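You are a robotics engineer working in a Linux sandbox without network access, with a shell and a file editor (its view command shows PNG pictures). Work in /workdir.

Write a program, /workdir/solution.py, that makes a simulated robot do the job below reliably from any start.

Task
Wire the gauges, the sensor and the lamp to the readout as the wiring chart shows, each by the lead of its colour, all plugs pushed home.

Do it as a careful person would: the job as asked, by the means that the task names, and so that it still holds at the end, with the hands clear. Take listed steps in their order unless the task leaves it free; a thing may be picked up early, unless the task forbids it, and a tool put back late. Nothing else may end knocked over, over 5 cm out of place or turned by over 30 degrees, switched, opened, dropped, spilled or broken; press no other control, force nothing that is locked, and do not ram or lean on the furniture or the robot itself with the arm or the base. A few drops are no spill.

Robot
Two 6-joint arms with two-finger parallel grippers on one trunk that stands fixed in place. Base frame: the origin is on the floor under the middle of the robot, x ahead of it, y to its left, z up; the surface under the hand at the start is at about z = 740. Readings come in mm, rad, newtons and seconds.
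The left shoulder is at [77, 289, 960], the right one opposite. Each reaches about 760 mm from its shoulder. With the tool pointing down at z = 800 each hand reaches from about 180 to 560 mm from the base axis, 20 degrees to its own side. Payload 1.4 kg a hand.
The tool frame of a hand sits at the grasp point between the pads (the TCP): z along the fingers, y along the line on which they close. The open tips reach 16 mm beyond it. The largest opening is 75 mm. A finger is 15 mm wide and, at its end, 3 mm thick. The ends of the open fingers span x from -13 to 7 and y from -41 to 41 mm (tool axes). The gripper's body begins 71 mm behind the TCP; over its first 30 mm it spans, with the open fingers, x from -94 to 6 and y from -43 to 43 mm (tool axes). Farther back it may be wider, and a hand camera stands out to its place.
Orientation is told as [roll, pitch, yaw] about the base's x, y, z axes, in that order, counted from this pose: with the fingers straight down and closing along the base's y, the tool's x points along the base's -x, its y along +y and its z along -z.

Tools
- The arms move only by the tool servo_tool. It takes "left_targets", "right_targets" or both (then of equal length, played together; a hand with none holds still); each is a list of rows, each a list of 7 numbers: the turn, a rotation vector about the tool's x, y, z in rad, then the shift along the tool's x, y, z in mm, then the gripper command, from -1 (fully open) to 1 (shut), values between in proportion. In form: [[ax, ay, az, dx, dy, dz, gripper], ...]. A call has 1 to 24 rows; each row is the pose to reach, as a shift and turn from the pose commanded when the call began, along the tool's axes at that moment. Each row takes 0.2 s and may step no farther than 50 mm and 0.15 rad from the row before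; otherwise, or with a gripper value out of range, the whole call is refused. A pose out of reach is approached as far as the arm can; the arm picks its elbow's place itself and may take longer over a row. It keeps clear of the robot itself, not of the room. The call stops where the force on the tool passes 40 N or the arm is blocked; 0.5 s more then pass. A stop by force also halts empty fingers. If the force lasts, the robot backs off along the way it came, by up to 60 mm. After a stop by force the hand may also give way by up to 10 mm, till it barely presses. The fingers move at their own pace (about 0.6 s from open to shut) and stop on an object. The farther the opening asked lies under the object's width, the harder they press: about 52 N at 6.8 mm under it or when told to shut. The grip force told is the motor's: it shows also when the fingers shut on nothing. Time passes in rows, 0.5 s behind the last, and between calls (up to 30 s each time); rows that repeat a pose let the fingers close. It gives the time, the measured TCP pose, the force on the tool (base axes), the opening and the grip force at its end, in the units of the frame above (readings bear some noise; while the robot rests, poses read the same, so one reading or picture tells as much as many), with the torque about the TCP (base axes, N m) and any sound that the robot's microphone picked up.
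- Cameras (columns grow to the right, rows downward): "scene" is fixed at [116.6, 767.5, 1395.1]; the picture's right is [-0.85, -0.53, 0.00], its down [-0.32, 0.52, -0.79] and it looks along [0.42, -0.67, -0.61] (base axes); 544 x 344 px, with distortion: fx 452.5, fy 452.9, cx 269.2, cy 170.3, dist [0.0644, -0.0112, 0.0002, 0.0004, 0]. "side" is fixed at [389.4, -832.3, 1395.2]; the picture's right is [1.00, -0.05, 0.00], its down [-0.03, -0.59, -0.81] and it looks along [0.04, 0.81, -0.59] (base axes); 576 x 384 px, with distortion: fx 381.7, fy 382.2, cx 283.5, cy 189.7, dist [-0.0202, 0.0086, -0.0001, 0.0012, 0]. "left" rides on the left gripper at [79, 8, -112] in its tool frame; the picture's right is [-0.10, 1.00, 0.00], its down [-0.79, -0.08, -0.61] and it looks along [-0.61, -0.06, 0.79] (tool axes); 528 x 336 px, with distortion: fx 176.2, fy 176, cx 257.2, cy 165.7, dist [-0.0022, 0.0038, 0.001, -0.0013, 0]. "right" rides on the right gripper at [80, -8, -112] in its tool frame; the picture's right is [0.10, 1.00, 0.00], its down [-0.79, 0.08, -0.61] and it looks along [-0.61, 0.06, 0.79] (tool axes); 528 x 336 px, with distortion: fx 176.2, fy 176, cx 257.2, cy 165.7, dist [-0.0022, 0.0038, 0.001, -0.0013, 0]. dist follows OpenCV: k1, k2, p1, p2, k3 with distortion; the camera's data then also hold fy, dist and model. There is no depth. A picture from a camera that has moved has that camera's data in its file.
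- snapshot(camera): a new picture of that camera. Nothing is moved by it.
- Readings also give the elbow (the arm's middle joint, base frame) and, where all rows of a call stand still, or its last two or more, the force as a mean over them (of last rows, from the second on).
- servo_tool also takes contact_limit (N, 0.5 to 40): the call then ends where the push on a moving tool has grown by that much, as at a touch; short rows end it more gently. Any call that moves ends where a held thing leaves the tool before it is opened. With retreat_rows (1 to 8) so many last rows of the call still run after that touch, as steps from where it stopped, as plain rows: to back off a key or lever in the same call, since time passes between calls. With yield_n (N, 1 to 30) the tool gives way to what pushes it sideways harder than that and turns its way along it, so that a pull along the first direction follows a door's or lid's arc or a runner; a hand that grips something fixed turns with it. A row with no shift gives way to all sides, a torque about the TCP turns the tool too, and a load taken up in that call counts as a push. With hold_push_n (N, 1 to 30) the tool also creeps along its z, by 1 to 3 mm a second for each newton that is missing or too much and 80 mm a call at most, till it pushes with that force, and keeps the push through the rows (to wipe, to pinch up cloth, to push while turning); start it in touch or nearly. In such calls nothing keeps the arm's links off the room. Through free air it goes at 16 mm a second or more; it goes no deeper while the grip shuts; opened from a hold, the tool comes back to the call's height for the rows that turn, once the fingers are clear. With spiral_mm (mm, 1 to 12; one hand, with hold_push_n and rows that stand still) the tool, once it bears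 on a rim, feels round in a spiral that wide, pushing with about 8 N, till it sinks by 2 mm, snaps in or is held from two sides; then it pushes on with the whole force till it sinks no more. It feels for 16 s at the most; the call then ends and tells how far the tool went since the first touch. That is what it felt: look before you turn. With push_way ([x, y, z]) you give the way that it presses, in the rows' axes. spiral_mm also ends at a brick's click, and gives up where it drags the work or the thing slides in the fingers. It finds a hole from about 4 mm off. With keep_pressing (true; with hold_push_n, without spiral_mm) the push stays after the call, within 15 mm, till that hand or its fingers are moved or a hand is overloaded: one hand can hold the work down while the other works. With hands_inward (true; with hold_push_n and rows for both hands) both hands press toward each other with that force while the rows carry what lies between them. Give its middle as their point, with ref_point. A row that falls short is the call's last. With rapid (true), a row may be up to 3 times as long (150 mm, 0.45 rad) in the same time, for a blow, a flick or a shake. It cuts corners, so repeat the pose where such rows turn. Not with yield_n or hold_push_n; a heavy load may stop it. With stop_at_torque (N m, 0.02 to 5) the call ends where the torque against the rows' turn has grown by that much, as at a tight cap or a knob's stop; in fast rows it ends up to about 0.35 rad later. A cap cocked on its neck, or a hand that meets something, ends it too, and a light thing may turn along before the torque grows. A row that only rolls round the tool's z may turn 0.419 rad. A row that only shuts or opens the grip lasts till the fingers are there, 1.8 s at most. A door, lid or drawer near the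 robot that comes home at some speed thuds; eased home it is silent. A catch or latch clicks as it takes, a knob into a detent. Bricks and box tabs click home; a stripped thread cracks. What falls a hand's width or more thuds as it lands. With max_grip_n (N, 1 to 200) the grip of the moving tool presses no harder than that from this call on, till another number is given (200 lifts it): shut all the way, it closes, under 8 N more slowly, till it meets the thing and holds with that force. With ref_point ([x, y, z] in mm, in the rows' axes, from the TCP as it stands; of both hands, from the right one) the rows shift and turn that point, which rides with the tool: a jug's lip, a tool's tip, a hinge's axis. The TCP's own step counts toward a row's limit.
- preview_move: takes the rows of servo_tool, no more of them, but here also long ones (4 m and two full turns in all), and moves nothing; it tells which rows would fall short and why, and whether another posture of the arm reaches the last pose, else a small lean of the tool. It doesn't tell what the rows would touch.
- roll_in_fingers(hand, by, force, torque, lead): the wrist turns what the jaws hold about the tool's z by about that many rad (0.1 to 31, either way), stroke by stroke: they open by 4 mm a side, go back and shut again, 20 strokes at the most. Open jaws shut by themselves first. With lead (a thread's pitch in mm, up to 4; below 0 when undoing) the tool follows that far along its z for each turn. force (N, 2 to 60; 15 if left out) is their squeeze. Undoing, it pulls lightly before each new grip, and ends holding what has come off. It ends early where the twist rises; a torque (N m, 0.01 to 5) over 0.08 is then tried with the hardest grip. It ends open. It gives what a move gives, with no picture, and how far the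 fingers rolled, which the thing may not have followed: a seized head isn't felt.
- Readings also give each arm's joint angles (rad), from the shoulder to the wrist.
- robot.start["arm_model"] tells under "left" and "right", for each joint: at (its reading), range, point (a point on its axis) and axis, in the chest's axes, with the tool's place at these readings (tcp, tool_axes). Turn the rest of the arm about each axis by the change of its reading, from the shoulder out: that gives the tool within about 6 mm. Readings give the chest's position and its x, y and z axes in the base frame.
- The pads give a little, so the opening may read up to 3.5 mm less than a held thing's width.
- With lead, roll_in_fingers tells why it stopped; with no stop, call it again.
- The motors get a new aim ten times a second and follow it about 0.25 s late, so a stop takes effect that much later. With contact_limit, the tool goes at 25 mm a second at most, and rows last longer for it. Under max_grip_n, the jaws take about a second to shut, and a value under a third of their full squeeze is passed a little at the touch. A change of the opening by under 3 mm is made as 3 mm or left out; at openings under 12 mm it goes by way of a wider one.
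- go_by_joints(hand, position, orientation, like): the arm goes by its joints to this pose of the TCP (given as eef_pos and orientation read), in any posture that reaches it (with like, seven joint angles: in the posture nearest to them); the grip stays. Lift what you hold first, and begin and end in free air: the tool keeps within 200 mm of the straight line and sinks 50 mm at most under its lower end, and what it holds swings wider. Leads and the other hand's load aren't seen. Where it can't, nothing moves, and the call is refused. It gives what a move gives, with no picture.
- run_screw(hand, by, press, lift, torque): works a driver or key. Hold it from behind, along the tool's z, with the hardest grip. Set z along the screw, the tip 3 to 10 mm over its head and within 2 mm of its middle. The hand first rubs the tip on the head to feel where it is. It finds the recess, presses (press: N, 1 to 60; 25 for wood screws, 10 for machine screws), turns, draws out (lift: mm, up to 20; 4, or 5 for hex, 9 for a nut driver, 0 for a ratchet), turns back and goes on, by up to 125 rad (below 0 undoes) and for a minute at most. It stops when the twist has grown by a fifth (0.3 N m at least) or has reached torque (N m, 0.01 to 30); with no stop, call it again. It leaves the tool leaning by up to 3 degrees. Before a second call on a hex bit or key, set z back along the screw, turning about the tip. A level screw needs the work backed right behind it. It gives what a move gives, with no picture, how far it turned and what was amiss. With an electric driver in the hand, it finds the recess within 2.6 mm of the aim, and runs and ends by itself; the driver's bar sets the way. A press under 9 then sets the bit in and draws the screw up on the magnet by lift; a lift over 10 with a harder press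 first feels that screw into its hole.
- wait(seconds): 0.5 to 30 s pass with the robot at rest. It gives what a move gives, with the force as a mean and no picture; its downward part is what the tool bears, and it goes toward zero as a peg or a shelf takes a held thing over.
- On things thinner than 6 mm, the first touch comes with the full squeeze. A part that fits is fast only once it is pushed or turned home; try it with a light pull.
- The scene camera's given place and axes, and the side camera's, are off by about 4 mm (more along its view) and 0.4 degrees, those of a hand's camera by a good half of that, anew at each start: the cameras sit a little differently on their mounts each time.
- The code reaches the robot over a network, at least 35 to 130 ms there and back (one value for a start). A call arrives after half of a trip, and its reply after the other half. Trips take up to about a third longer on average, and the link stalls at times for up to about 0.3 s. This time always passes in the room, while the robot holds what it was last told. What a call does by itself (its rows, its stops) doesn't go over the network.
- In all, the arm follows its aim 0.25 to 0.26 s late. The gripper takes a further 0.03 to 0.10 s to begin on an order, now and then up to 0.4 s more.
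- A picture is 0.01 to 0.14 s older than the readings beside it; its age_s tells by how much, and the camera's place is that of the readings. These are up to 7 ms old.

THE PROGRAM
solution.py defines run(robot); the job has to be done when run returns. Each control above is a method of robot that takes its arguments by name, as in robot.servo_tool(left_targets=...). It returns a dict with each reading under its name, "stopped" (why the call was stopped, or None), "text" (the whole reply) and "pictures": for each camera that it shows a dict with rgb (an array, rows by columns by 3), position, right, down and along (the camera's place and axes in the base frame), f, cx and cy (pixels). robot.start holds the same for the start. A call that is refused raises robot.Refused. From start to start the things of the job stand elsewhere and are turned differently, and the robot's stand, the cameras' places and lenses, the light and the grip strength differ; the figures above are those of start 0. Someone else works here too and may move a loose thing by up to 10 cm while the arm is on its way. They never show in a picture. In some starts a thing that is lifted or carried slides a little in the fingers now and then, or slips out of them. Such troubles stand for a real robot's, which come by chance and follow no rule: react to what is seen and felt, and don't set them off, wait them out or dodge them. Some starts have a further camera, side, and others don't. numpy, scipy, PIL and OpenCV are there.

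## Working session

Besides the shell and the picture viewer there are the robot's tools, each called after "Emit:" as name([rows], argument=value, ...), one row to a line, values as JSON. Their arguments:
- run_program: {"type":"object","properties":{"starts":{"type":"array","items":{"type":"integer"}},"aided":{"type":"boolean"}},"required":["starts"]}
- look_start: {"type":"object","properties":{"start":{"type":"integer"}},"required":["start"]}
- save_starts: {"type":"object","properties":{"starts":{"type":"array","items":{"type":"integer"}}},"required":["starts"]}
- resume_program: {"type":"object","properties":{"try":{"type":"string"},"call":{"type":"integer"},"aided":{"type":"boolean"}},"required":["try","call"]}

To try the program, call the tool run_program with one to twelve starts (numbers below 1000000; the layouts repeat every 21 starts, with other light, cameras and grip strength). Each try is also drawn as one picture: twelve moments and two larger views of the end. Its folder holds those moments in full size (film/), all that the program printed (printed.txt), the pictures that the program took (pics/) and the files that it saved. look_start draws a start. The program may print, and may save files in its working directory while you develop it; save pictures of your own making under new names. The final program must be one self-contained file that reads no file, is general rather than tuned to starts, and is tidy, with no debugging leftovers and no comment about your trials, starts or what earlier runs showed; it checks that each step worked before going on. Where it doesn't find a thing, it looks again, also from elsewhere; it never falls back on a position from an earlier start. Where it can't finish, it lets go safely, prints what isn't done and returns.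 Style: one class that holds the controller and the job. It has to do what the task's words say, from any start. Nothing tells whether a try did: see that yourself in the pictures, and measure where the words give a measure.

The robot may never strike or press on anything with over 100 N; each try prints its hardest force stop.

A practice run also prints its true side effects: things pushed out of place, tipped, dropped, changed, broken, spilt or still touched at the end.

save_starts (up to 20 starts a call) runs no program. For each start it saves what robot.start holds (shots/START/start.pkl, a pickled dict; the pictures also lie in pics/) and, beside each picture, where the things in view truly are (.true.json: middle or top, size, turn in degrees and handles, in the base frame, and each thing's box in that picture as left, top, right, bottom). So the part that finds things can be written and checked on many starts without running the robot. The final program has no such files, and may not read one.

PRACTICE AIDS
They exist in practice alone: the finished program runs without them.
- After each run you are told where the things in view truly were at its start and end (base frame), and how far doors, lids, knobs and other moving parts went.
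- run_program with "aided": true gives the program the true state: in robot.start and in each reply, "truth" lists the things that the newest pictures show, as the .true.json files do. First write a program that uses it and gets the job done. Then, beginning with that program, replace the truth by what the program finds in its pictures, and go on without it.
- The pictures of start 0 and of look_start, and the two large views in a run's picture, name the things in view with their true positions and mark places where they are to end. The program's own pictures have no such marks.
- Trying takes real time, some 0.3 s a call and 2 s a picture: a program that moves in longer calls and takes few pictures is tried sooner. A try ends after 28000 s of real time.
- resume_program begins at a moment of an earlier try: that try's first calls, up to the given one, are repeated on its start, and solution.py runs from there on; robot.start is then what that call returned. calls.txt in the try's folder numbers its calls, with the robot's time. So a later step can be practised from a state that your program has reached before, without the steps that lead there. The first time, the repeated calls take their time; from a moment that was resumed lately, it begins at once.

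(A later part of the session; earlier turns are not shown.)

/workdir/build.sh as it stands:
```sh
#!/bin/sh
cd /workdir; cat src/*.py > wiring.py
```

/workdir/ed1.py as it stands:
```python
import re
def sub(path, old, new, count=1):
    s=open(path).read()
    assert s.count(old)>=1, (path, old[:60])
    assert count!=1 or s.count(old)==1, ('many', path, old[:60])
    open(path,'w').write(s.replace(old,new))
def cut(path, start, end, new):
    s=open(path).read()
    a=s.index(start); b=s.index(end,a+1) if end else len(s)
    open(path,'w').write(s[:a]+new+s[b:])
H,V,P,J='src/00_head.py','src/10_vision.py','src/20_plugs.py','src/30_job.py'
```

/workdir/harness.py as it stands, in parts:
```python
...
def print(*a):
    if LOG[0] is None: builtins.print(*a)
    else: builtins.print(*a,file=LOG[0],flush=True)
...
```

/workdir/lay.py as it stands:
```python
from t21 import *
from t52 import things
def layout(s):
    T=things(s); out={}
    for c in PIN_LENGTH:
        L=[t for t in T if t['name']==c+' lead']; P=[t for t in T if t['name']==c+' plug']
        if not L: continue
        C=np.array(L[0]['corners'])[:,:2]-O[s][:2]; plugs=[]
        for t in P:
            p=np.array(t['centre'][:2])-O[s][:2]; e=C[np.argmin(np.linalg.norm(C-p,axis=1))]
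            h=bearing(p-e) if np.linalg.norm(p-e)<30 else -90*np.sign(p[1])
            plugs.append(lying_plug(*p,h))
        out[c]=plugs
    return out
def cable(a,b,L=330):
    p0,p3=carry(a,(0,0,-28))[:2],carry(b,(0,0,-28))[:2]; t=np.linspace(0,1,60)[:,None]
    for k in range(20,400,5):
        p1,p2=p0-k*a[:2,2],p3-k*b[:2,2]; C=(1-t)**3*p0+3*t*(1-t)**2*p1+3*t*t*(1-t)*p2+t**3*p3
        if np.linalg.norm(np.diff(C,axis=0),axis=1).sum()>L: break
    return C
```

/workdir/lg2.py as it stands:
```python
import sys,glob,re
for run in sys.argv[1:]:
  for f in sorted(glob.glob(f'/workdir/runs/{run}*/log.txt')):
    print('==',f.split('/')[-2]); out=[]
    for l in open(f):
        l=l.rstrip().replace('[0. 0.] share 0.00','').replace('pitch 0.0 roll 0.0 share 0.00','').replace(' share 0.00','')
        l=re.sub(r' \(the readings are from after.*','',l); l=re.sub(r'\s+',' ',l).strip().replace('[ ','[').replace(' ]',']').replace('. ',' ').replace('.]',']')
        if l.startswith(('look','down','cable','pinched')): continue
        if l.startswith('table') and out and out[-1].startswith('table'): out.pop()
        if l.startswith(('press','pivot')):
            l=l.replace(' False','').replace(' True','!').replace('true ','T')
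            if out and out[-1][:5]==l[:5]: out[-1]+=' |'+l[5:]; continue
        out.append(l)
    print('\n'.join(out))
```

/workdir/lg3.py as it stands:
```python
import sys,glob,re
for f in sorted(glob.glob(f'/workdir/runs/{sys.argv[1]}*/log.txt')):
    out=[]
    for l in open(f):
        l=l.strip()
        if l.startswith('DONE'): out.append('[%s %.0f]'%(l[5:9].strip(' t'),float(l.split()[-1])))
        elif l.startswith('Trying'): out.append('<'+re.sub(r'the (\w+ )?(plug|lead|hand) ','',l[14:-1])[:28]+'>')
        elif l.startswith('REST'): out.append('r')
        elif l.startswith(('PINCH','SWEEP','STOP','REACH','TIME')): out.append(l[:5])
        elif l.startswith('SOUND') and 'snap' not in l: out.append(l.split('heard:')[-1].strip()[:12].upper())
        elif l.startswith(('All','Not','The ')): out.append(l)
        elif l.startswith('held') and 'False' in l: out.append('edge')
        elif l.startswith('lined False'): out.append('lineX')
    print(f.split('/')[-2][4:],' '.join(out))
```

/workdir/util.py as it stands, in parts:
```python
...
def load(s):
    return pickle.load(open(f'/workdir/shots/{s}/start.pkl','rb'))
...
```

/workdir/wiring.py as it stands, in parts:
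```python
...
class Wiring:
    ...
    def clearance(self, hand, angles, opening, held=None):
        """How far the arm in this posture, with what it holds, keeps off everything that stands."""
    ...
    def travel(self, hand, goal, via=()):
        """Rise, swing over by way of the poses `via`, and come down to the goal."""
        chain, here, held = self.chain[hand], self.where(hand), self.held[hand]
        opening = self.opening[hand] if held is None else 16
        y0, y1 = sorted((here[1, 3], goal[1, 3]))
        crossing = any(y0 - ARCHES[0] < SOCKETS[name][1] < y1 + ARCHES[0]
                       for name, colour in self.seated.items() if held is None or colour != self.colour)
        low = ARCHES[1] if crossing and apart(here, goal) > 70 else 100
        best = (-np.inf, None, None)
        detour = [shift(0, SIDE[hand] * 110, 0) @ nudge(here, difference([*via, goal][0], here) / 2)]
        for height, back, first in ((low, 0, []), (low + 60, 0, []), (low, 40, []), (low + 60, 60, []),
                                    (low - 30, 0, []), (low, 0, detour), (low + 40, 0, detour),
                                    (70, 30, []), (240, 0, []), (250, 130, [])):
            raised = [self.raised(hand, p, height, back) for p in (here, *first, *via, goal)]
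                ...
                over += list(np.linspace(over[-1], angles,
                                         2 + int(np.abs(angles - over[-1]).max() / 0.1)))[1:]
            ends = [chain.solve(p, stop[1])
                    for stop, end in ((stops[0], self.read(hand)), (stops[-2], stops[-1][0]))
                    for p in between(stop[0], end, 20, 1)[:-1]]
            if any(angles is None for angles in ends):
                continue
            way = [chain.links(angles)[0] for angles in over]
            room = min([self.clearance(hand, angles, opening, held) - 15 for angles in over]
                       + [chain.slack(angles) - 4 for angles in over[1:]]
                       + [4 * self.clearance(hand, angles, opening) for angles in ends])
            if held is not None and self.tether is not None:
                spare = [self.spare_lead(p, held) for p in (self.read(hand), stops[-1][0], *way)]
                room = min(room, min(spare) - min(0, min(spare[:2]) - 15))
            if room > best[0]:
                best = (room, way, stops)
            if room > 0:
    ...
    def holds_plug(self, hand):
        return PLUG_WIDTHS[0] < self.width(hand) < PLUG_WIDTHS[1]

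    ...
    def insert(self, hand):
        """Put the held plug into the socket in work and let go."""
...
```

```bash
cd /workdir; cat > e.py <<'E'
from ed1 import *
sub(J,'''        opening = self.opening[hand] if held is None else 16
        y0''','''        opening = self.opening[hand] if held is None else 16
        plug = held if self.holds_plug(hand) else None
        y0''')
sub(J,"self.clearance(hand, angles, opening, held) - 15","self.clearance(hand, angles, opening, plug) - 15")
E
python e.py; sh build.sh; python mock.py "range(21)" "[0]" 0 2>&1 | cut -c1-220; cp stub.py solution.py; cat stub.py
```

```text
0 0 7s 1034 [micr] [3 60] pick40/15 [heig] [2 85] pick40/-15 [sens] pick46/15 [TRIG -75] [ring] [1 165] [lamp] [OUT -80] check2 OK
1 0 9s 1108 [micr] [3 60] [heig] [2 55] PINCH44/-118,d72 rest(145,-370,h66) [sens] [TRIG -100] pick40/-15 [ring] [1 150] pick40/-30 [lamp] [OUT -100] check2 OK
2 0 6s 1228 pick40/15 [micr] [3 60] [heig] [2 55] [sens] [TRIG -100] pick15/180 rest(95,-370,h48) [ring] [1 150] pick15/180 rest(70,-320,h53) [lamp] [OUT -100] check2 OK
3 0 7s 1102 pick40/15 [micr] [3 60] [heig] [2 75] PINCH44/-155,d53 rest(45,-420,h64) [sens] [TRIG -90] pick40/-30 [ring] [1 150] [lamp] [OUT -100] check2 OK
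4 0 5s 1031 [micr] [3 60] [heig] [2 70] pick40/-15 [sens] pick46/15 [TRIG -90] [ring] pick46/15 [1 155] [lamp] [OUT -100] check2 OK
5 0 5s 1051 [micr] [3 60] [heig] [2 75] pick40/-15 [sens] [TRIG -90] pick40/-30 [ring] [1 150] [lamp] [OUT -100] check2 OK
6 0 7s 1200 pick35/45 rest(120,295,h12) [micr] [3 60] [heig] [2 80] pick30/180 rest(95,-470,h66) [sens] [TRIG -85] [ring] [1 155] pick35/0 [lamp] [OUT -90] check2 OK
7 0 5s 1041 [micr] [3 60] pick35/0 [heig] [2 75] pick40/-15 [sens] [TRIG -85] pick40/-15 [ring] [1 155] pick35/0 [lamp] [OUT -90] check2 OK
8 0 5s 1023 pick40/15 [micr] [3 60] pick40/15 [heig] [2 80] [sens] pick46/15 [TRIG -85] [ring] [1 155] [lamp] [OUT -90] check2 OK
9 0 6s 1085 pick35/0 [micr] pick46/-15 [3 60] pick40/30 [heig] [2 80] PINCH30/0,d36 rest(220,-370,h55) [sens] pick46/15 [TRIG -75] [ring] [1 155] [lamp] [OUT -80] check2 OK
10 0 6s 1092 [micr] [3 60] [heig] [2 70] PINCH30/-155,d44 rest(95,-295,h65) [sens] pick46/15 [TRIG -90] pick40/-30 [ring] [1 155] pick35/0 [lamp] [OUT -100] check2 OK
11 0 7s 1052 [micr] [3 60] pick40/15 [heig] [2 75] pick35/0 [sens] pick46/15 [TRIG -80] pick35/0 [ring] [1 150] [lamp] [OUT -85] check2 OK
12 0 7s 1125 pick15/180 rest(45,395,h-47) [micr] [3 85] pick40/30 [heig] [2 95] pick40/-30 [sens] [TRIG -70] [ring] [1 170] [lamp] [OUT -80] check2 OK
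13 0 7s 1051 [micr] [3 60] [heig] [2 75] pick35/0 [sens] pick46/30 [TRIG -90] pick40/-15 [ring] pick46/15 [1 150] pick40/-15 [lamp] [OUT -100] check2 OK
14 0 7s 1098 pick40/30 [micr] [3 60] [heig] [2 85] [sens] pick25/0 rest(145,-370,h-34) [TRIG -75] [ring] [1 165] [lamp] [OUT -80] check2 OK
15 0 9s 1083 pick40/15 [micr] [3 60] [heig] [2 80] PINCH44/-135,d45 rest(95,-220,h97) [sens] [TRIG -85] pick40/-30 [ring] [1 155] [lamp] [OUT -90] check2 OK
16 0 7s 1049 pick40/30 [micr] [3 60] [heig] [2 80] pick40/-15 [sens] pick46/30 [TRIG -85] [ring] pick46/15 [1 155] [lamp] [OUT -90] check2 OK
17 0 12s 1239 pick15/180 rest(120,345,h-57) [micr] [3 85] pick35/0 [heig] [2 95] PINCH44/-45,d37 rest(220,-370,h76) [sens] [TRIG -70] [ring] [1 170] [lamp] [OUT -80] check2 OK
18 0 9s 1113 pick35/0 [micr] [3 85] [heig] [2 90] pick45/-45 rest(195,-345,h-13) [sens] [TRIG -75] [ring] [1 170] [lamp] [OUT -80] check2 OK
19 0 8s 1091 [micr] [3 60] [heig] [2 50] pick20/-45 rest(120,-295,h-33) [sens] [TRIG -100] [ring] [1 145] pick40/-30 [lamp] [OUT -100] check2 OK
20 0 9s 1078 pick40/30 [micr] [3 60] [heig] [2 85] PINCH44/-62,d44 rest(220,-370,h70) [sens] pick46/15 [TRIG -75] [ring] [1 165] [lamp] [OUT -80] check2 OK
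import sys; sys.path.insert(0,'/workdir')
from harness import *
def run(robot):
    LIMIT[0]=1500
    with suppress(Enough): Dev(robot).wire()
```

Emit:
run_program(starts=[64,66,68,69,72,77,78,79,80,81,82,83], aided=true)

```text
start 64: the program ran to its end; ended at 806 s after 573 calls; force stops 0; side effects: none; picture: runs/039_start64/film.png
truly, at the start (base frame, mm): yellow lead middle [360.0, 188.0, 743.0]; yellow plug middle [359.0, 74.0, 748.0], turned 66.0 degrees; yellow plug middle [284.0, 103.0, 748.0], turned 84.0 degrees; red lead middle [526.0, 358.0, 743.0]; red plug middle [589.0, 263.0, 748.0], turned 98.0 degrees; red plug middle [511.0, 245.0, 748.0], turned 118.0 degrees; blue lead middle [372.0, -532.0, 743.0]; blue plug middle [432.0, -436.0, 748.0], turned 85.0 degrees; blue plug middle [354.0, -420.0, 748.0], turned 83.0 degrees; black lead middle [734.0, -473.0, 743.0]; black plug middle [752.0, -363.0, 748.0], turned 100.0 degrees; black plug middle [674.0, -380.0, 748.0], turned 94.0 degrees; orange lead middle [428.0, -373.0, 744.0]; orange plug middle [430.0, -268.0, 748.0], turned 153.0 degrees; orange plug middle [356.0, -297.0, 748.0], turned 66.0 degrees
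truly, at the end (base frame, mm): yellow lead middle [421.0, -31.0, 782.0]; yellow plug middle [382.0, -80.0, 795.0], turned 65.0 degrees; yellow plug middle [502.0, 85.0, 774.0], turned -71.0 degrees; red lead middle [435.0, -129.0, 785.0]; red plug middle [382.0, -120.0, 795.0], turned 60.0 degrees; red plug middle [502.0, -50.0, 774.0], turned -96.0 degrees; blue lead middle [380.0, -135.0, 821.0]; blue plug middle [382.0, -40.0, 795.0], turned -54.0 degrees; blue plug middle [502.0, -175.0, 774.0], turned -138.0 degrees; black lead middle [424.0, -171.0, 786.0]; black plug middle [382.0, -160.0, 798.0], turned 86.0 degrees; black plug middle [500.0, -270.0, 774.0], turned 89.0 degrees; orange lead middle [429.0, -237.0, 797.0]; orange plug middle [382.0, -201.0, 798.0], turned 80.0 degrees; orange plug middle [500.0, -355.0, 774.0], turned -171.0 degrees

start 66: the program ran to its end; ended at 953 s after 666 calls; force stops 0; side effects: none; picture: runs/039_start66/film.png
truly, at the start (base frame, mm): yellow lead middle [491.0, 188.0, 743.0]; yellow plug middle [523.0, 76.0, 748.0], turned 85.0 degrees; yellow plug middle [444.0, 88.0, 748.0], turned 98.0 degrees; red lead middle [593.0, 348.0, 743.0]; red plug middle [606.0, 236.0, 748.0], turned 71.0 degrees; red plug middle [528.0, 255.0, 748.0], turned 62.0 degrees; blue lead middle [535.0, -464.0, 743.0]; blue plug middle [542.0, -351.0, 748.0], turned 114.0 degrees; blue plug middle [466.0, -374.0, 748.0], turned 112.0 degrees; black lead middle [681.0, -519.0, 743.0]; black plug middle [701.0, -410.0, 748.0], turned 99.0 degrees; black plug middle [623.0, -425.0, 748.0], turned 93.0 degrees; orange lead middle [380.0, -347.0, 743.0]; orange plug middle [413.0, -241.0, 748.0], turned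 97.0 degrees; orange plug middle [333.0, -247.0, 748.0], turned 97.0 degrees
truly, at the end (base frame, mm): yellow lead middle [476.0, 18.0, 783.0]; yellow plug middle [432.0, -30.0, 795.0], turned 70.0 degrees; yellow plug middle [552.0, 135.0, 774.0], turned 66.0 degrees; red lead middle [468.0, -85.0, 786.0]; red plug middle [432.0, -70.0, 795.0], turned 60.0 degrees; red plug middle [552.0, 0.0, 774.0], turned -111.0 degrees; blue lead middle [446.0, -89.0, 838.0]; blue plug middle [432.0, 10.0, 795.0], turned -30.0 degrees; blue plug middle [552.0, -125.0, 774.0], turned -119.0 degrees; black lead middle [484.0, -127.0, 777.0]; black plug middle [431.0, -110.0, 797.0], turned -1.0 degrees; black plug middle [550.0, -220.0, 774.0], turned -59.0 degrees; orange lead middle [480.0, -190.0, 792.0]; orange plug middle [432.0, -150.0, 797.0], turned 85.0 degrees; orange plug middle [550.0, -304.0, 774.0], turned -64.0 degrees

start 68: the program ran to its end; ended at 730 s after 506 calls; force stops 0; side effects: none; picture: runs/039_start68/film.png
truly, at the start (base frame, mm): yellow lead middle [366.0, 213.0, 743.0]; yellow plug middle [413.0, 109.0, 748.0], turned 90.0 degrees; yellow plug middle [333.0, 104.0, 748.0], turned 108.0 degrees; red lead middle [517.0, 374.0, 743.0]; red plug middle [540.0, 262.0, 748.0], turned 76.0 degrees; red plug middle [461.0, 275.0, 748.0], turned 96.0 degrees; blue lead middle [539.0, -451.0, 743.0]; blue plug middle [537.0, -337.0, 748.0], turned 119.0 degrees; blue plug middle [462.0, -367.0, 748.0], turned 120.0 degrees; black lead middle [555.0, -559.0, 743.0]; black plug middle [607.0, -460.0, 748.0], turned 81.0 degrees; black plug middle [528.0, -451.0, 748.0], turned -94.0 degrees; orange lead middle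 [407.0, -343.0, 743.0]; orange plug middle [460.0, -244.0, 748.0], turned 83.0 degrees; orange plug middle [380.0, -235.0, 748.0], turned 86.0 degrees; rod blank carton middle [260.0, 760.0, 1122.0], turned -2.0 degrees
truly, at the end (base frame, mm): yellow lead middle [472.0, 19.0, 781.0]; yellow plug middle [432.0, -30.0, 795.0], turned 75.0 degrees; yellow plug middle [552.0, 135.0, 774.0], turned -80.0 degrees; red lead middle [472.0, -82.0, 786.0]; red plug middle [432.0, -70.0, 795.0], turned 65.0 degrees; red plug middle [552.0, 0.0, 774.0], turned 134.0 degrees; blue lead middle [440.0, -91.0, 831.0]; blue plug middle [432.0, 10.0, 795.0], turned -31.0 degrees; blue plug middle [552.0, -125.0, 774.0], turned -96.0 degrees; black lead middle [445.0, -125.0, 797.0]; black plug middle [432.0, -110.0, 797.0], turned 90.0 degrees; black plug middle [549.0, -219.0, 774.0], turned -28.0 degrees; orange lead middle [483.0, -191.0, 794.0]; orange plug middle [432.0, -151.0, 797.0], turned 80.0 degrees; orange plug middle [550.0, -305.0, 774.0], turned -114.0 degrees

start 69: the program ran to its end; ended at 896 s after 658 calls; force stops 1, the hardest at 40 N; side effects: none; picture: runs/039_start69/film.png
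truly, at the start (base frame, mm): yellow lead middle [417.0, 258.0, 743.0]; yellow plug middle [501.0, 182.0, 748.0], turned 114.0 degrees; yellow plug middle [430.0, 145.0, 748.0], turned 132.0 degrees; red lead middle [669.0, 422.0, 743.0]; red plug middle [678.0, 308.0, 748.0], turned 69.0 degrees; red plug middle [601.0, 331.0, 748.0], turned 89.0 degrees; blue lead middle [436.0, -402.0, 745.0]; blue plug middle [488.0, -296.0, 748.0], turned -96.0 degrees; blue plug middle [400.0, -296.0, 748.0], turned -49.0 degrees; black lead middle [641.0, -517.0, 743.0]; black plug middle [655.0, -407.0, 748.0], turned 102.0 degrees; black plug middle [578.0, -426.0, 748.0], turned 96.0 degrees; orange lead middle [510.0, -349.0, 743.0]; orange plug middle [518.0, -233.0, 748.0], turned 86.0 degrees; orange plug middle [439.0, -267.0, 748.0], turned 112.0 degrees; rod blank carton middle [260.0, 810.0, 1122.0], turned -2.0 degrees
truly, at the end (base frame, mm): yellow lead middle [471.0, 69.0, 781.0]; yellow plug middle [432.0, 20.0, 795.0], turned 80.0 degrees; yellow plug middle [552.0, 185.0, 774.0], turned 52.0 degrees; red lead middle [478.0, -33.0, 782.0]; red plug middle [432.0, -20.0, 795.0], turned 60.0 degrees; red plug middle [552.0, 50.0, 774.0], turned -110.0 degrees; blue lead middle [438.0, -35.0, 834.0]; blue plug middle [432.0, 60.0, 795.0], turned -25.0 degrees; blue plug middle [552.0, -75.0, 774.0], turned -102.0 degrees; black lead middle [445.0, -76.0, 795.0]; black plug middle [432.0, -61.0, 797.0], turned 95.0 degrees; black plug middle [550.0, -169.0, 774.0], turned -91.0 degrees; orange lead middle [479.0, -141.0, 793.0]; orange plug middle [432.0, -101.0, 797.0], turned 90.0 degrees; orange plug middle [550.0, -255.0, 774.0], turned -128.0 degrees

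start 72: the program ran to its end; ended at 876 s after 654 calls; force stops 0; side effects: none; picture: runs/039_start72/film.png
truly, at the start (base frame, mm): yellow lead middle [349.0, 318.0, 745.0]; yellow plug middle [319.0, 215.0, 748.0], turned 24.0 degrees; yellow plug middle [252.0, 258.0, 748.0], turned 80.0 degrees; red lead middle [414.0, 390.0, 743.0]; red plug middle [443.0, 281.0, 748.0], turned 71.0 degrees; red plug middle [364.0, 289.0, 748.0], turned 96.0 degrees; blue lead middle [408.0, -394.0, 743.0]; blue plug middle [455.0, -290.0, 748.0], turned 93.0 degrees; blue plug middle [375.0, -285.0, 748.0], turned 153.0 degrees; black lead middle [604.0, -305.0, 743.0]; black plug middle [684.0, -227.0, 748.0], turned 63.0 degrees; black plug middle [612.0, -194.0, 748.0], turned 58.0 degrees; orange lead middle [352.0, -307.0, 743.0]; orange plug middle [374.0, -193.0, 748.0], turned 57.0 degrees; orange plug middle [310.0, -241.0, 748.0], turned -158.0 degrees
truly, at the end (base frame, mm): yellow lead middle [338.0, 129.0, 796.0]; yellow plug middle [332.0, 70.0, 795.0], turned 80.0 degrees; yellow plug middle [452.0, 235.0, 774.0], turned -86.0 degrees; red lead middle [369.0, 19.0, 787.0]; red plug middle [332.0, 30.0, 795.0], turned 66.0 degrees; red plug middle [452.0, 100.0, 774.0], turned -105.0 degrees; blue lead middle [338.0, 10.0, 829.0]; blue plug middle [332.0, 110.0, 795.0], turned -20.0 degrees; blue plug middle [452.0, -25.0, 774.0], turned -83.0 degrees; black lead middle [347.0, -26.0, 800.0]; black plug middle [332.0, -10.0, 797.0], turned 110.0 degrees; black plug middle [450.0, -120.0, 774.0], turned 164.0 degrees; orange lead middle [396.0, -93.0, 789.0]; orange plug middle [332.0, -50.0, 797.0], turned 100.0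 degrees; orange plug middle [450.0, -205.0, 774.0], turned 85.0 degrees

start 77: the program ran to its end; ended at 736 s after 542 calls; force stops 0; side effects: none; picture: runs/039_start77/film.png
truly, at the start (base frame, mm): yellow lead middle [386.0, 413.0, 743.0]; yellow plug middle [430.0, 308.0, 748.0], turned 88.0 degrees; yellow plug middle [350.0, 306.0, 748.0], turned 106.0 degrees; red lead middle [580.0, 486.0, 743.0]; red plug middle [605.0, 376.0, 748.0], turned 78.0 degrees; red plug middle [526.0, 387.0, 748.0], turned 97.0 degrees; blue lead middle [395.0, -366.0, 745.0]; blue plug middle [427.0, -256.0, 749.0], turned -86.0 degrees; blue plug middle [347.0, -264.0, 748.0], turned -82.0 degrees; black lead middle [516.0, -420.0, 743.0]; black plug middle [559.0, -312.0, 748.0], turned 79.0 degrees; black plug middle [481.0, -321.0, 748.0], turned 46.0 degrees; orange lead middle [411.0, -282.0, 743.0]; orange plug middle [479.0, -196.0, 748.0], turned 68.0 degrees; orange plug middle [403.0, -171.0, 748.0], turned 46.0 degrees
truly, at the end (base frame, mm): yellow lead middle [422.0, 118.0, 780.0]; yellow plug middle [382.0, 70.0, 795.0], turned 85.0 degrees; yellow plug middle [502.0, 235.0, 774.0], turned 57.0 degrees; red lead middle [424.0, 15.0, 783.0]; red plug middle [382.0, 30.0, 795.0], turned 81.0 degrees; red plug middle [502.0, 100.0, 774.0], turned -122.0 degrees; blue lead middle [396.0, 15.0, 841.0]; blue plug middle [382.0, 110.0, 795.0], turned -15.0 degrees; blue plug middle [502.0, -25.0, 774.0], turned 169.0 degrees; black lead middle [396.0, -27.0, 800.0]; black plug middle [382.0, -10.0, 797.0], turned 105.0 degrees; black plug middle [500.0, -120.0, 774.0], turned -98.0 degrees; orange lead middle [432.0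, -91.0, 795.0]; orange plug middle [382.0, -50.0, 797.0], turned 100.0 degrees; orange plug middle [500.0, -205.0, 774.0], turned 100.0 degrees

start 78: the program ran to its end; ended at 820 s after 582 calls; force stops 1, the hardest at 40 N; side effects: none; picture: runs/039_start78/film.png
truly, at the start (base frame, mm): yellow lead middle [349.0, 294.0, 743.0]; yellow plug middle [417.0, 203.0, 748.0], turned 103.0 degrees; yellow plug middle [341.0, 180.0, 748.0], turned 121.0 degrees; red lead middle [645.0, 389.0, 743.0]; red plug middle [682.0, 281.0, 748.0], turned 84.0 degrees; red plug middle [602.0, 283.0, 748.0], turned 104.0 degrees; blue lead middle [535.0, -486.0, 743.0]; blue plug middle [552.0, -374.0, 748.0], turned 110.0 degrees; blue plug middle [473.0, -391.0, 748.0], turned 107.0 degrees; black lead middle [738.0, -408.0, 743.0]; black plug middle [724.0, -297.0, 748.0], turned 117.0 degrees; black plug middle [653.0, -336.0, 748.0], turned 111.0 degrees; orange lead middle [344.0, -309.0, 743.0]; orange plug middle [427.0, -234.0, 748.0], turned 65.0 degrees; orange plug middle [355.0, -198.0, 748.0], turned 65.0 degrees
truly, at the end (base frame, mm): yellow lead middle [471.0, 69.0, 780.0]; yellow plug middle [432.0, 20.0, 795.0], turned 80.0 degrees; yellow plug middle [552.0, 185.0, 774.0], turned -93.0 degrees; red lead middle [476.0, -31.0, 784.0]; red plug middle [432.0, -20.0, 795.0], turned 60.0 degrees; red plug middle [552.0, 50.0, 774.0], turned -138.0 degrees; blue lead middle [437.0, -39.0, 828.0]; blue plug middle [432.0, 60.0, 795.0], turned -26.0 degrees; blue plug middle [552.0, -75.0, 774.0], turned -115.0 degrees; black lead middle [446.0, -76.0, 795.0]; black plug middle [432.0, -60.0, 797.0], turned 95.0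 degrees; black plug middle [550.0, -170.0, 774.0], turned -157.0 degrees; orange lead middle [479.0, -141.0, 793.0]; orange plug middle [432.0, -100.0, 797.0], turned 89.0 degrees; orange plug middle [550.0, -255.0, 774.0], turned -138.0 degrees

start 79: the program ran to its end; ended at 934 s after 666 calls; force stops 0; side effects: none; picture: runs/039_start79/film.png
truly, at the start (base frame, mm): yellow lead middle [466.0, 271.0, 743.0]; yellow plug middle [474.0, 157.0, 748.0], turned 70.0 degrees; yellow plug middle [398.0, 180.0, 748.0], turned 88.0 degrees; red lead middle [611.0, 462.0, 743.0]; red plug middle [608.0, 348.0, 748.0], turned 63.0 degrees; red plug middle [534.0, 378.0, 748.0], turned 83.0 degrees; blue lead middle [505.0, -447.0, 743.0]; blue plug middle [560.0, -347.0, 748.0], turned -91.0 degrees; blue plug middle [480.0, -336.0, 748.0], turned 70.0 degrees; black lead middle [559.0, -545.0, 744.0]; black plug middle [609.0, -439.0, 748.0], turned -76.0 degrees; black plug middle [514.0, -444.0, 749.0], turned -90.0 degrees; orange lead middle [475.0, -279.0, 743.0]; orange plug middle [512.0, -168.0, 748.0], turned 63.0 degrees; orange plug middle [443.0, -209.0, 748.0], turned -152.0 degrees
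truly, at the end (base frame, mm): yellow lead middle [474.0, 69.0, 792.0]; yellow plug middle [432.0, 21.0, 795.0], turned 81.0 degrees; yellow plug middle [552.0, 185.0, 774.0], turned -162.0 degrees; red lead middle [430.0, 30.0, 806.0]; red plug middle [432.0, -20.0, 795.0], turned -121.0 degrees; red plug middle [552.0, 50.0, 774.0], turned 90.0 degrees; blue lead middle [433.0, -34.0, 824.0]; blue plug middle [432.0, 60.0, 795.0], turned -25.0 degrees; blue plug middle [552.0, -75.0, 774.0], turned -98.0 degrees; black lead middle [480.0, -69.0, 791.0]; black plug middle [432.0, -60.0, 797.0], turned 95.0 degrees; black plug middle [549.0, -170.0, 774.0], turned 171.0 degrees; orange lead middle [498.0, -143.0, 799.0]; orange plug middle [432.0, -100.0, 797.0], turned 90.0 degrees; orange plug middle [550.0, -255.0, 774.0], turned 57.0 degrees

start 80: the program ran to its end; ended at 840 s after 614 calls; force stops 0; side effects: none; picture: runs/039_start80/film.png
truly, at the start (base frame, mm): yellow lead middle [388.0, 409.0, 743.0]; yellow plug middle [419.0, 299.0, 748.0], turned 82.0 degrees; yellow plug middle [339.0, 306.0, 748.0], turned 100.0 degrees; red lead middle [659.0, 508.0, 743.0]; red plug middle [630.0, 398.0, 748.0], turned 50.0 degrees; red plug middle [565.0, 444.0, 748.0], turned 70.0 degrees; blue lead middle [419.0, -319.0, 743.0]; blue plug middle [425.0, -206.0, 748.0], turned 115.0 degrees; blue plug middle [349.0, -230.0, 748.0], turned 113.0 degrees; black lead middle [719.0, -253.0, 743.0]; black plug middle [748.0, -145.0, 748.0], turned 94.0 degrees; black plug middle [669.0, -154.0, 748.0], turned 88.0 degrees; orange lead middle [420.0, -194.0, 743.0]; orange plug middle [450.0, -86.0, 748.0], turned 98.0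 degrees; orange plug middle [370.0, -94.0, 748.0], turned 98.0 degrees; end mill pack middle [342.0, -830.0, 758.0], turned -86.0 degrees
truly, at the end (base frame, mm): yellow lead middle [426.0, 169.0, 783.0]; yellow plug middle [382.0, 121.0, 795.0], turned 95.0 degrees; yellow plug middle [502.0, 285.0, 774.0], turned 96.0 degrees; red lead middle [423.0, 63.0, 788.0]; red plug middle [382.0, 80.0, 795.0], turned 85.0 degrees; red plug middle [502.0, 150.0, 774.0], turned 125.0 degrees; blue lead middle [398.0, 62.0, 839.0]; blue plug middle [382.0, 160.0, 795.0], turned -9.0 degrees; blue plug middle [502.0, 25.0, 774.0], turned -110.0 degrees; black lead middle [401.0, 23.0, 809.0]; black plug middle [382.0, 40.0, 797.0], turned 109.0 degrees; black plug middle [499.0, -69.0, 775.0], turned 170.0 degrees; orange lead middle [431.0, -40.0, 794.0]; orange plug middle [382.0, 0.0, 797.0], turned 100.0 degrees; orange plug middle [500.0, -155.0, 775.0], turned 165.0 degrees

start 81: the program ran to its end; ended at 785 s after 581 calls; force stops 1, the hardest at 40 N; side effects: none; picture: runs/039_start81/film.png
truly, at the start (base frame, mm): yellow lead middle [382.0, 359.0, 743.0]; yellow plug middle [412.0, 249.0, 748.0], turned 81.0 degrees; yellow plug middle [332.0, 257.0, 748.0], turned 99.0 degrees; red lead middle [536.0, 511.0, 743.0]; red plug middle [581.0, 407.0, 748.0], turned 88.0 degrees; red plug middle [501.0, 403.0, 748.0], turned 107.0 degrees; blue lead middle [442.0, -366.0, 743.0]; blue plug middle [488.0, -262.0, 748.0], turned 94.0 degrees; blue plug middle [408.0, -257.0, 748.0], turned 80.0 degrees; black lead middle [624.0, -310.0, 743.0]; black plug middle [717.0, -249.0, 748.0], turned 53.0 degrees; black plug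 middle [652.0, -203.0, 748.0], turned 47.0 degrees; orange lead middle [403.0, -197.0, 743.0]; orange plug middle [477.0, -105.0, 748.0], turned 100.0 degrees; orange plug middle [397.0, -107.0, 748.0], turned 158.0 degrees
truly, at the end (base frame, mm): yellow lead middle [424.0, 169.0, 782.0]; yellow plug middle [382.0, 120.0, 795.0], turned 90.0 degrees; yellow plug middle [502.0, 285.0, 774.0], turned 48.0 degrees; red lead middle [423.0, 69.0, 786.0]; red plug middle [382.0, 80.0, 795.0], turned 84.0 degrees; red plug middle [502.0, 150.0, 774.0], turned -101.0 degrees; blue lead middle [388.0, 60.0, 828.0]; blue plug middle [382.0, 160.0, 795.0], turned -6.0 degrees; blue plug middle [502.0, 25.0, 774.0], turned -85.0 degrees; black lead middle [400.0, 23.0, 809.0]; black plug middle [382.0, 40.0, 797.0], turned 111.0 degrees; black plug middle [500.0, -69.0, 774.0], turned 19.0 degrees; orange lead middle [444.0, -42.0, 797.0]; orange plug middle [382.0, 0.0, 797.0], turned 106.0 degrees; orange plug middle [500.0, -155.0, 774.0], turned 126.0 degrees

start 82: the program ran to its end; ended at 791 s after 592 calls; force stops 0; side effects: none; picture: runs/039_start82/film.png
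truly, at the start (base frame, mm): yellow lead middle [296.0, 216.0, 743.0]; yellow plug middle [384.0, 145.0, 748.0], turned 117.0 degrees; yellow plug middle [316.0, 104.0, 748.0], turned 135.0 degrees; red lead middle [490.0, 340.0, 743.0]; red plug middle [538.0, 237.0, 748.0], turned 90.0 degrees; red plug middle [458.0, 231.0, 748.0], turned 109.0 degrees; blue lead middle [359.0, -573.0, 743.0]; blue plug middle [442.0, -496.0, 748.0], turned 71.0 degrees; blue plug middle [371.0, -460.0, 748.0], turned 68.0 degrees; black lead middle [597.0, -558.0, 743.0]; black plug middle [614.0, -448.0, 748.0], turned 100.0 degrees; black plug middle [536.0, -465.0, 748.0], turned 94.0 degrees; orange lead middle [281.0, -443.0, 743.0]; orange plug middle [322.0, -340.0, 748.0], turned 92.0 degrees; orange plug middle [242.0, -339.0, 748.0], turned 92.0 degrees; wiring chart middle [683.0, -116.0, 903.0], turned -100.0 degrees
truly, at the end (base frame, mm): yellow lead middle [348.0, -28.0, 796.0]; yellow plug middle [332.0, -80.0, 795.0], turned 50.0 degrees; yellow plug middle [452.0, 85.0, 774.0], turned -42.0 degrees; red lead middle [377.0, -133.0, 781.0]; red plug middle [332.0, -120.0, 795.0], turned 61.0 degrees; red plug middle [452.0, -50.0, 774.0], turned -118.0 degrees; blue lead middle [342.0, -132.0, 839.0]; blue plug middle [332.0, -40.0, 795.0], turned -40.0 degrees; blue plug middle [452.0, -175.0, 774.0], turned -179.0 degrees; black lead middle [345.0, -176.0, 798.0]; black plug middle [332.0, -160.0, 797.0], turned 85.0 degrees; black plug middle [450.0, -270.0, 774.0], turned -110.0 degrees; orange lead middle [382.0, -241.0, 794.0]; orange plug middle [332.0, -200.0, 797.0], turned 80.0 degrees; orange plug middle [450.0, -354.0, 774.0], turned 174.0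 degrees

start 83: the program ran to its end; ended at 1254 s after 900 calls; force stops 0; side effects: none; picture: runs/039_start83/film.png
truly, at the start (base frame, mm): yellow lead middle [297.0, 331.0, 743.0]; yellow plug middle [379.0, 253.0, 748.0], turned 113.0 degrees; yellow plug middle [307.0, 218.0, 748.0], turned 131.0 degrees; red lead middle [631.0, 457.0, 743.0]; red plug middle [634.0, 344.0, 748.0], turned 66.0 degrees; red plug middle [559.0, 370.0, 748.0], turned 86.0 degrees; blue lead middle [362.0, -295.0, 745.0]; blue plug middle [428.0, -210.0, 748.0], turned 171.0 degrees; blue plug middle [359.0, -177.0, 748.0], turned 149.0 degrees; black lead middle [717.0, -359.0, 743.0]; black plug middle [726.0, -248.0, 748.0], turned 104.0 degrees; black plug middle [649.0, -271.0, 748.0], turned 99.0 degrees; orange lead middle [347.0, -281.0, 743.0]; orange plug middle [387.0, -177.0, 748.0], turned 92.0 degrees; orange plug middle [307.0, -177.0, 748.0], turned 90.0 degrees
truly, at the end (base frame, mm): yellow lead middle [421.0, 119.0, 780.0]; yellow plug middle [382.0, 70.0, 795.0], turned 85.0 degrees; yellow plug middle [502.0, 235.0, 774.0], turned -62.0 degrees; red lead middle [405.0, 95.0, 835.0]; red plug middle [502.0, 100.0, 774.0], turned -85.0 degrees; red plug middle [382.0, 30.0, 795.0], turned -93.0 degrees; blue lead middle [385.0, 15.0, 826.0]; blue plug middle [382.0, 110.0, 795.0], turned -20.0 degrees; blue plug middle [502.0, -25.0, 774.0], turned -107.0 degrees; black lead middle [398.0, -26.0, 797.0]; black plug middle [382.0, -10.0, 797.0], turned 105.0 degrees; black plug middle [500.0, -120.0, 774.0], turned 159.0 degrees; orange lead middle [422.0, -93.0, 780.0]; orange plug middle [382.0, -50.0, 797.0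], turned 100.0 degrees; orange plug middle [500.0, -205.0, 774.0], turned -57.0 degrees
```

```bash
cd /workdir; python lg3.py 039 | cut -c1-520; python t76.py 039 | cut -c1-200
```

```text
start64 [micr 77] [3 136] [heig 221] [2 281] PINCH r [sens 396] [TRIG 456] <there is no room round the b> [ring 532] [1 595] <cannot reach its goal> r [lamp 711] [OUT 773] All plugs are home.
start66 [micr 78] [3 140] [heig 209] [2 271] PINCH r [sens 388] lineX lineX <did not go home> r r [TRIG 568] <sits badly in the fingers> r [ring 704] [1 772] [lamp 854] [OUT 917] All plugs are home.
start68 [micr 77] [3 137] [heig 214] [2 278] [sens 352] [TRIG 413] [ring 487] [1 558] [lamp 633] [OUT 696] All plugs are home.
start69 <there is no room round the r> r [micr 122] lineX [3 201] [heig 271] [2 334] r [sens 485] [TRIG 558] [ring 630] STOP  <the fingers missed the blue > [1 722] [lamp 799] [OUT 861] All plugs are home.
start72 [micr 80] [3 139] [heig 211] [2 268] PINCH r [sens 412] [TRIG 471] [ring 547] POP SWEEP REACH REACH REACH REACH SWEEP REACH [1 709] [lamp 783] [OUT 845] All plugs are home.
start77 [micr 82] [3 140] [heig 214] [2 301] [sens 377] [TRIG 436] [ring 507] [1 573] [lamp 646] [OUT 705] All plugs are home.
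start78 [micr 80] [3 139] [heig 214] [2 278] PINCH r [sens 392] [TRIG 452] <sits badly in the fingers> r [ring 581] [1 650] [lamp 723] STOP  [OUT 786] All plugs are home.
start79 r <there is no room round the r> [micr 121] r r r [3 289] [heig 361] POP SWEEP [2 459] [sens 531] [TRIG 587] [ring 658] POP SWEEP [1 764] [lamp 838] [OUT 899] All plugs are home.
start80 r [micr 121] [3 182] [heig 256] [2 318] PINCH r [sens 448] [TRIG 506] [ring 609] [1 672] <cannot reach its goal> [lamp 749] [OUT 808] All plugs are home.
start81 [micr 80] [3 138] STOP  POP STOP  [heig 258] [2 321] [sens 397] [TRIG 456] [ring 523] [1 616] [lamp 693] [OUT 752] All plugs are home.
start82 [micr 82] [3 141] [heig 210] [2 270] r [sens 414] [TRIG 473] [ring 545] [1 613] [lamp 696] [OUT 759] All plugs are home.
start83 r <is not where it was> <there is no room round the r> r [micr 180] r lineX <there is no room for at sock> r r <there is no room for at sock> r r lineX lineX <did not go home> r [3 513] [heig 587] [2 651] PINCH r [sens 762] [TRIG 823] [ring 893] SWEEP POP SWEEP [1 1080] [lamp 1158] [OUT 1221] All plugs are home.
micr 14/0.2 18/-0.1 14/0.7 18/-0.4 14/-0.3 18/-0.1 18/-0.9 18/0.0 14/0.0 14/0.0 14/-0.1 14/0.2
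heig 18/-0.3 18/-0.1 14/0.3 18/0.0 18/0.1 18/-0.4 22/0.0 18/-0.3 18/-0.4 18/0.1 18/-0.3 22/-0.6
ring 18/-0.2 22/-0.4 18/0.1 18/-0.3 18/0.5 18/-0.2 18/-0.1 14/0.0 18/-0.1 18/-0.7 22/0.0 14/-0.4
sens 14/-0.7 14/-0.7 14/-1.0 14/-1.1 18/-0.9 14/-0.8 14/-1.0 18/-1.1 22/-1.5 18/-1.1 18/-0.8 14/-0.6
lamp 18/-0.5 18/-0.7 14/-0.5 18/-0.2 10/-0.2 14/-1.1 18/-0.6 18/-1.0 18/-1.1 22/-0.7 18/-0.8 14/-1.0
1 14/-0.2 14/-0.7 14/-0.5 18/0.2 18/-3.1* 14/0.6 14/0.2 18/-0.6 26/-2.2* 18/-0.3 14/-1.1 18/-0.6 18/-0.5 30/-0.4* 18/-0.4
2 14/-0.7 14/0.1 14/0.5 14/0.2 14/-0.1 18/-0.2 18/0.2 30/-3.3* 18/-0.1 14/-0.2 14/0.2 14/-0.6 14/-0.5
3 14/-0.5 18/-0.6 14/-0.9 14/0.8 14/0.0 14/2.0 14/-0.6 14/-0.2 14/0.7 14/-0.1 18/0.0 14/-0.3
TRIG 14/-0.9 14/-0.6 14/-1.3 18/-1.4 14/-0.6 14/-1.7 14/-0.9 14/-1.0 14/-0.8 18/-1.2 14/-1.2 14/-0.8
OUT 14/-1.0 14/-0.6 14/-0.6 14/-1.2 14/-1.0 14/-0.8 14/-1.1 14/-0.8 14/-0.7 14/-0.6 14/-0.4 14/-0.6
```

```bash
cd /workdir; grep -E "WATCH|DONE" runs/039_start64/log.txt | cut -c1-140; grep -A22 "socket OUT" runs/039_start64/log.txt | grep press | cut -c1-120;  python - <<'E'
import pickle,glob
for r in ('64','68','77'):
    f=sorted(glob.glob(f'runs/039_start{r}/look_*.pkl'))[-2]
    import sys; sys.path.insert(0,'.')
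    d=pickle.load(open(f,'rb')); print(r,[(t[0],t[1].round(1).tolist(),t[3]) for t in d['truth'] if t[1][0]<60])
E
ls runs/039_start64/ | grep -v -E "look_|state_"
```

```text
  WATCH 54 micrometer [0. 0. 0.] 89 ['wire_lead', 'wire']
DONE micrometer t 77.2
  WATCH 101 3 [-0.  0.  1.] 1 ['wire_lead', 'wire']
DONE 3 t 136.2
  WATCH 165 height gauge [-1.  0.  0.] 88 ['wire_lead', 'wire']
DONE height gauge t 221.1
  WATCH 212 2 [-0.  0.  1.] 1 ['wire_lead', 'wire']
DONE 2 t 280.8
  WATCH 287 sensor [0. 0. 0.] 90 ['wire_lead', 'wire']
DONE sensor t 396.3
  WATCH 333 TRIG [-0.  0.  0.] 1 ['wire_lead', 'wire']
DONE TRIG t 456.4
  WATCH 385 ring gauge [-1.  0.  0.] 88 ['wire_lead', 'wire']
DONE ring gauge t 532.2
  WATCH 433 1 [-0.  0.  1.] 1 ['wire_lead', 'wire']
DONE 1 t 595.4
  WATCH 508 lamp [0. 0. 0.] 89 ['wire_lead', 'wire']
DONE lamp t 711.1
  WATCH 556 OUT [-0. -1.  1.] 2 ['wire_lead', 'wire']
DONE OUT t 772.9
  press 6 [-1.1  7.4  5.3] F [-4. -1. -8.] False true [-4.  7.  1.] 2
  press 6 [0.2 0.4 3.4] F [ 0.  1. -7.] False true [-1. -1.  5.] 2
  press 10 [0.2 1.1 4.7] F [ -3.   1. -11.] False true [-0. -1.  6.] 1
  press 14 [-0.9  0.9  9.1] F [  2.   1. -10.] True true [ 0. -0. 11.] 1
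  press 20 [ 1.8 -0.1  9. ] F [ -3.   1. -23.] False true [ 0. -0. 11.] 1
  press 6 [0.1 0.9 9. ] F [-1.  1. -7.] False true [-1.  0. 10.] 2
  press 0 [0.8 0.7 8.8] F [-4. -1. -3.] False true [-1.  0. 11.] 2
64 [('yellow plug', [30.0, 40.0, 55.0], 1), ('red plug', [30.0, 0.0, 55.0], 0), ('blue plug', [30.0, 80.0, 55.0], 1), ('black plug', [30.0, -40.0, 58.0], 1), ('orange plug', [30.0, -81.0, 58.0], 2)]
68 [('yellow plug', [32.0, 42.0, 55.0], 1), ('red plug', [32.0, 2.0, 55.0], 0), ('blue plug', [32.0, 82.0, 55.0], 1), ('black plug', [32.0, -38.0, 57.0], 1), ('orange plug', [32.0, -79.0, 57.0], 2)]
77 [('yellow plug', [34.0, 33.0, 55.0], 0), ('red plug', [34.0, -7.0, 55.0], 0), ('blue plug', [34.0, 73.0, 55.0], 0), ('black plug', [34.0, -47.0, 57.0], 1), ('orange plug', [34.0, -87.0, 57.0], 0)]
calls.txt
film
film.png
log.txt
pics
printed.txt
solution.py
start.pkl
```

View /workdir/runs/039_start64/film.png

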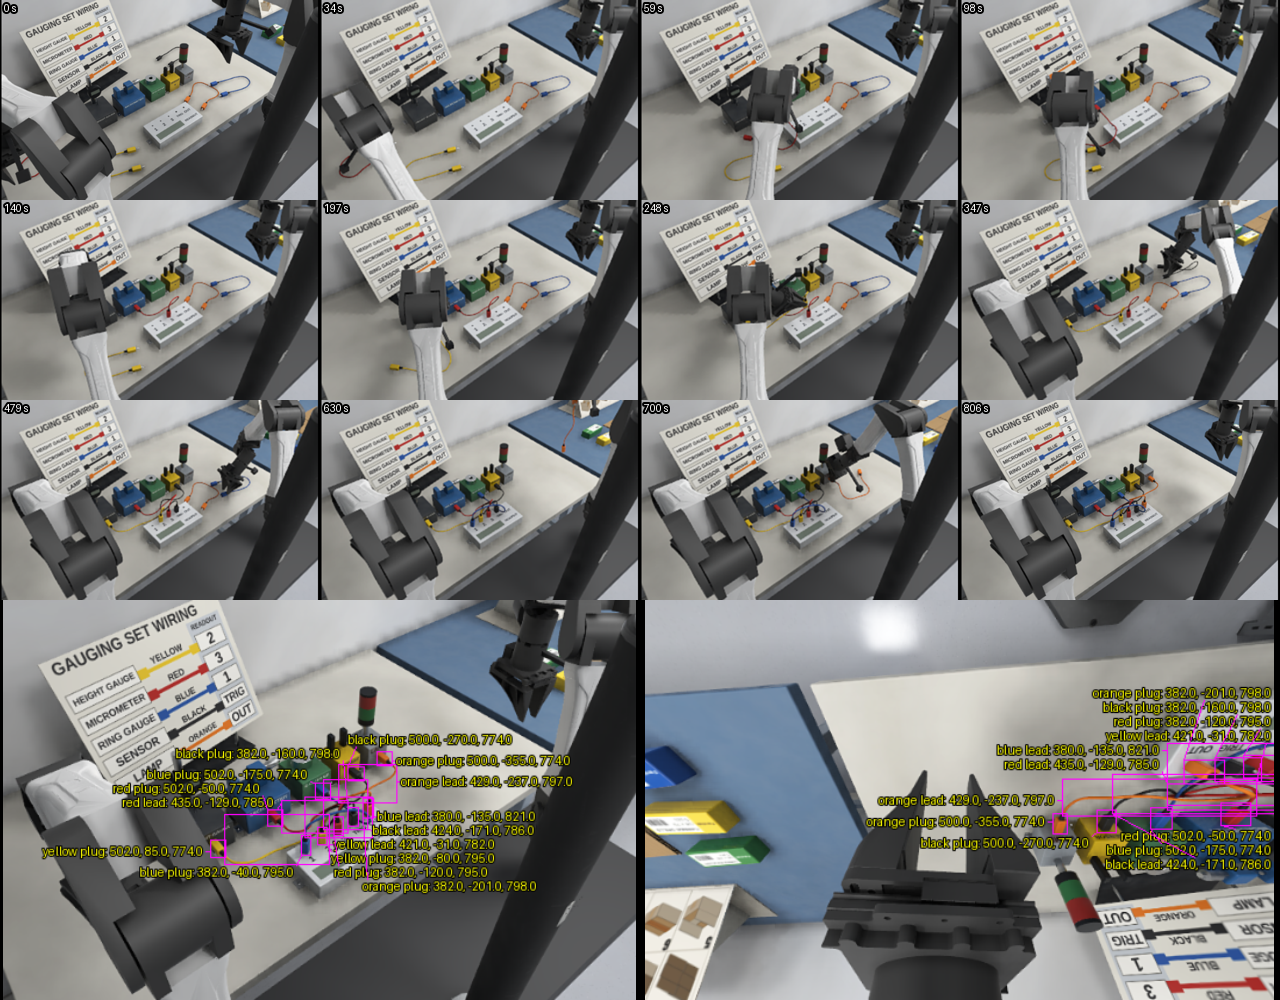

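```bash
cd /workdir; python lg2.py 039_start83 | grep -vE "^(check|grip|MARK|WATCH|press|SOUND.*snap|landing)" | cut -c1-120 | sed -n 1,75p
```

```text
== 039_start83
survey 3
survey 4 0.94 [207 342] h-114; 0.90 [281 316] h-114;
PICK [207 342] h-114 (15, 180) t 20.0
closed roll 1 pitch 1 bend 39
held 8 True w 15.2 [4.8 12.3] a104 T-e [1.7 -1.6 5.4] tilt 91/89
REST [95 295] h-101
PICK [95 295] h79 (40, 0) t 58.4
Trying again: the red plug is not where it was.
PICK [56 408] h147 (40, -30) t 68.3
Trying again: there is no room round the red plug.
survey 12 0.89 [69 289] h141;
PICK [53 409] h157 (20, -45) t 81.8
closed roll 0 pitch -1 bend 54
held 16 True w 15.2 [-4.8 16.1] a-71 T-e [0.1 -0.2 3.5] tilt 91/89
REST [145 320] h6
PICK [145 320] h6 (40, 0) t 120.8
closed roll -1 pitch 0 bend 0
held 21 True w 15.2 [-3 17.1] a-50 T-e [0.3 -3 -1.8] tilt 91/89
socket micrometer heading -0 lean 0
lined True [-1 15] a-51 T-e [0.9 -1.3 1.5] tilt 88/90
DONE micrometer t 180.0
survey 24 0.91 [77 236] h78;
PICK [77 236] h78 (25, 0) t 183.9
closed roll -9 pitch -11 bend 0
held 28 True w 15.2 [-4.2 12.7] a-77 T-e [-1.3 -1.9 -4.4] tilt 102/78
REST [70 295] h49
survey 30 0.95 [70 289] h75;
PICK [70 289] h75 (44, 0) t 216.6
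closed roll -3 pitch -4 bend 13
held 34 True w 15.2 [-3.7 14.7] a-50 T-e [0.1 -1.7 -8.7] tilt 98/87
socket 3 heading 60 lean 3
lined False [-4.6 17.5] a-56 T-e [-0.8 -2.8 -7.2] tilt 2/2
Trying again: there is no room for the left hand at socket 3.
REST [120 295] h33
survey 39 0.90 [104 273] h30;
PICK [104 273] h30 (47, 0) t 274.3
closed roll -0 pitch -13 bend -22
held 43 True w 15.2 [-4.4 15.6] a-56 T-e [-1 -4.8 -4.4] tilt 101/77
REST [70 170] h-0
survey 45 0.93 [69 171] h9;
PICK [69 171] h9 (47, 0) t 307.1
closed roll -1 pitch -10 bend -48
held 49 True w 15.2 [-3.5 15.4] a-53 T-e [0.7 -3.9 -2.7] tilt 99/80
Trying again: there is no room for the left hand at socket 3.
REST [145 320] h51
survey 51 0.81 [118 252] h27;
PICK [118 252] h27 (47, 0) t 341.9
closed roll -1 pitch -12 bend -50
held 55 True w 15.2 [-4 15.2] a-55 T-e [0.1 -3 -1.1] tilt 101/78
REST [70 320] h83
survey 57 0.95 [78 291] h45;
PICK [78 291] h45 (47, 0) t 375.3
closed roll -3 pitch -5 bend -15
held 61 True w 14.8 [-2.5 15.8] a-47 T-e [-0 -3.8 -6.2] tilt 99/85
socket 3 heading 60 lean 0
lined False [-4.6 18.7] a-54 T-e [-1.1 -3.1 -7.2] tilt 1/0
socket 3 heading 60 lean 3
lined False [-4.4 18.9] a-55 T-e [-1.1 -2.5 -7] tilt 1/3
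Trying again: the red plug did not go home.
REST [95 245] h26
survey 69 0.85 [90 239] h15;
PICK [90 239] h15 (47, 0) t 451.2
closed roll 29 pitch 3 bend -65
held 73 True w 14.8 [0.8 18.1] a-42 T-e [-0.5 -4.2 -1.4] tilt 88/87
socket 3 heading 85 lean 0
lined True [1.9 16.6] a-43 T-e [1.1 -2.4 1.9] tilt 1/1
DONE 3 t 512.9
survey 77 0.93 [27 224] h-69; 0.93 [-45 189] h-63;
PICK [-45 189] h-63 (40, 0) t 518.9
closed roll -2 pitch -1 bend 43
held 81 True w 15.2 [-4.8 18.2] a-51 T-e [-0.4 -0.7 -0.1] tilt 90/89
socket height gauge heading -0 lean 0
lined True [-3.3 16.4] a-52 T-e [1.3 -1.6 0.7] tilt 88/90
DONE height gauge t 586.8
```

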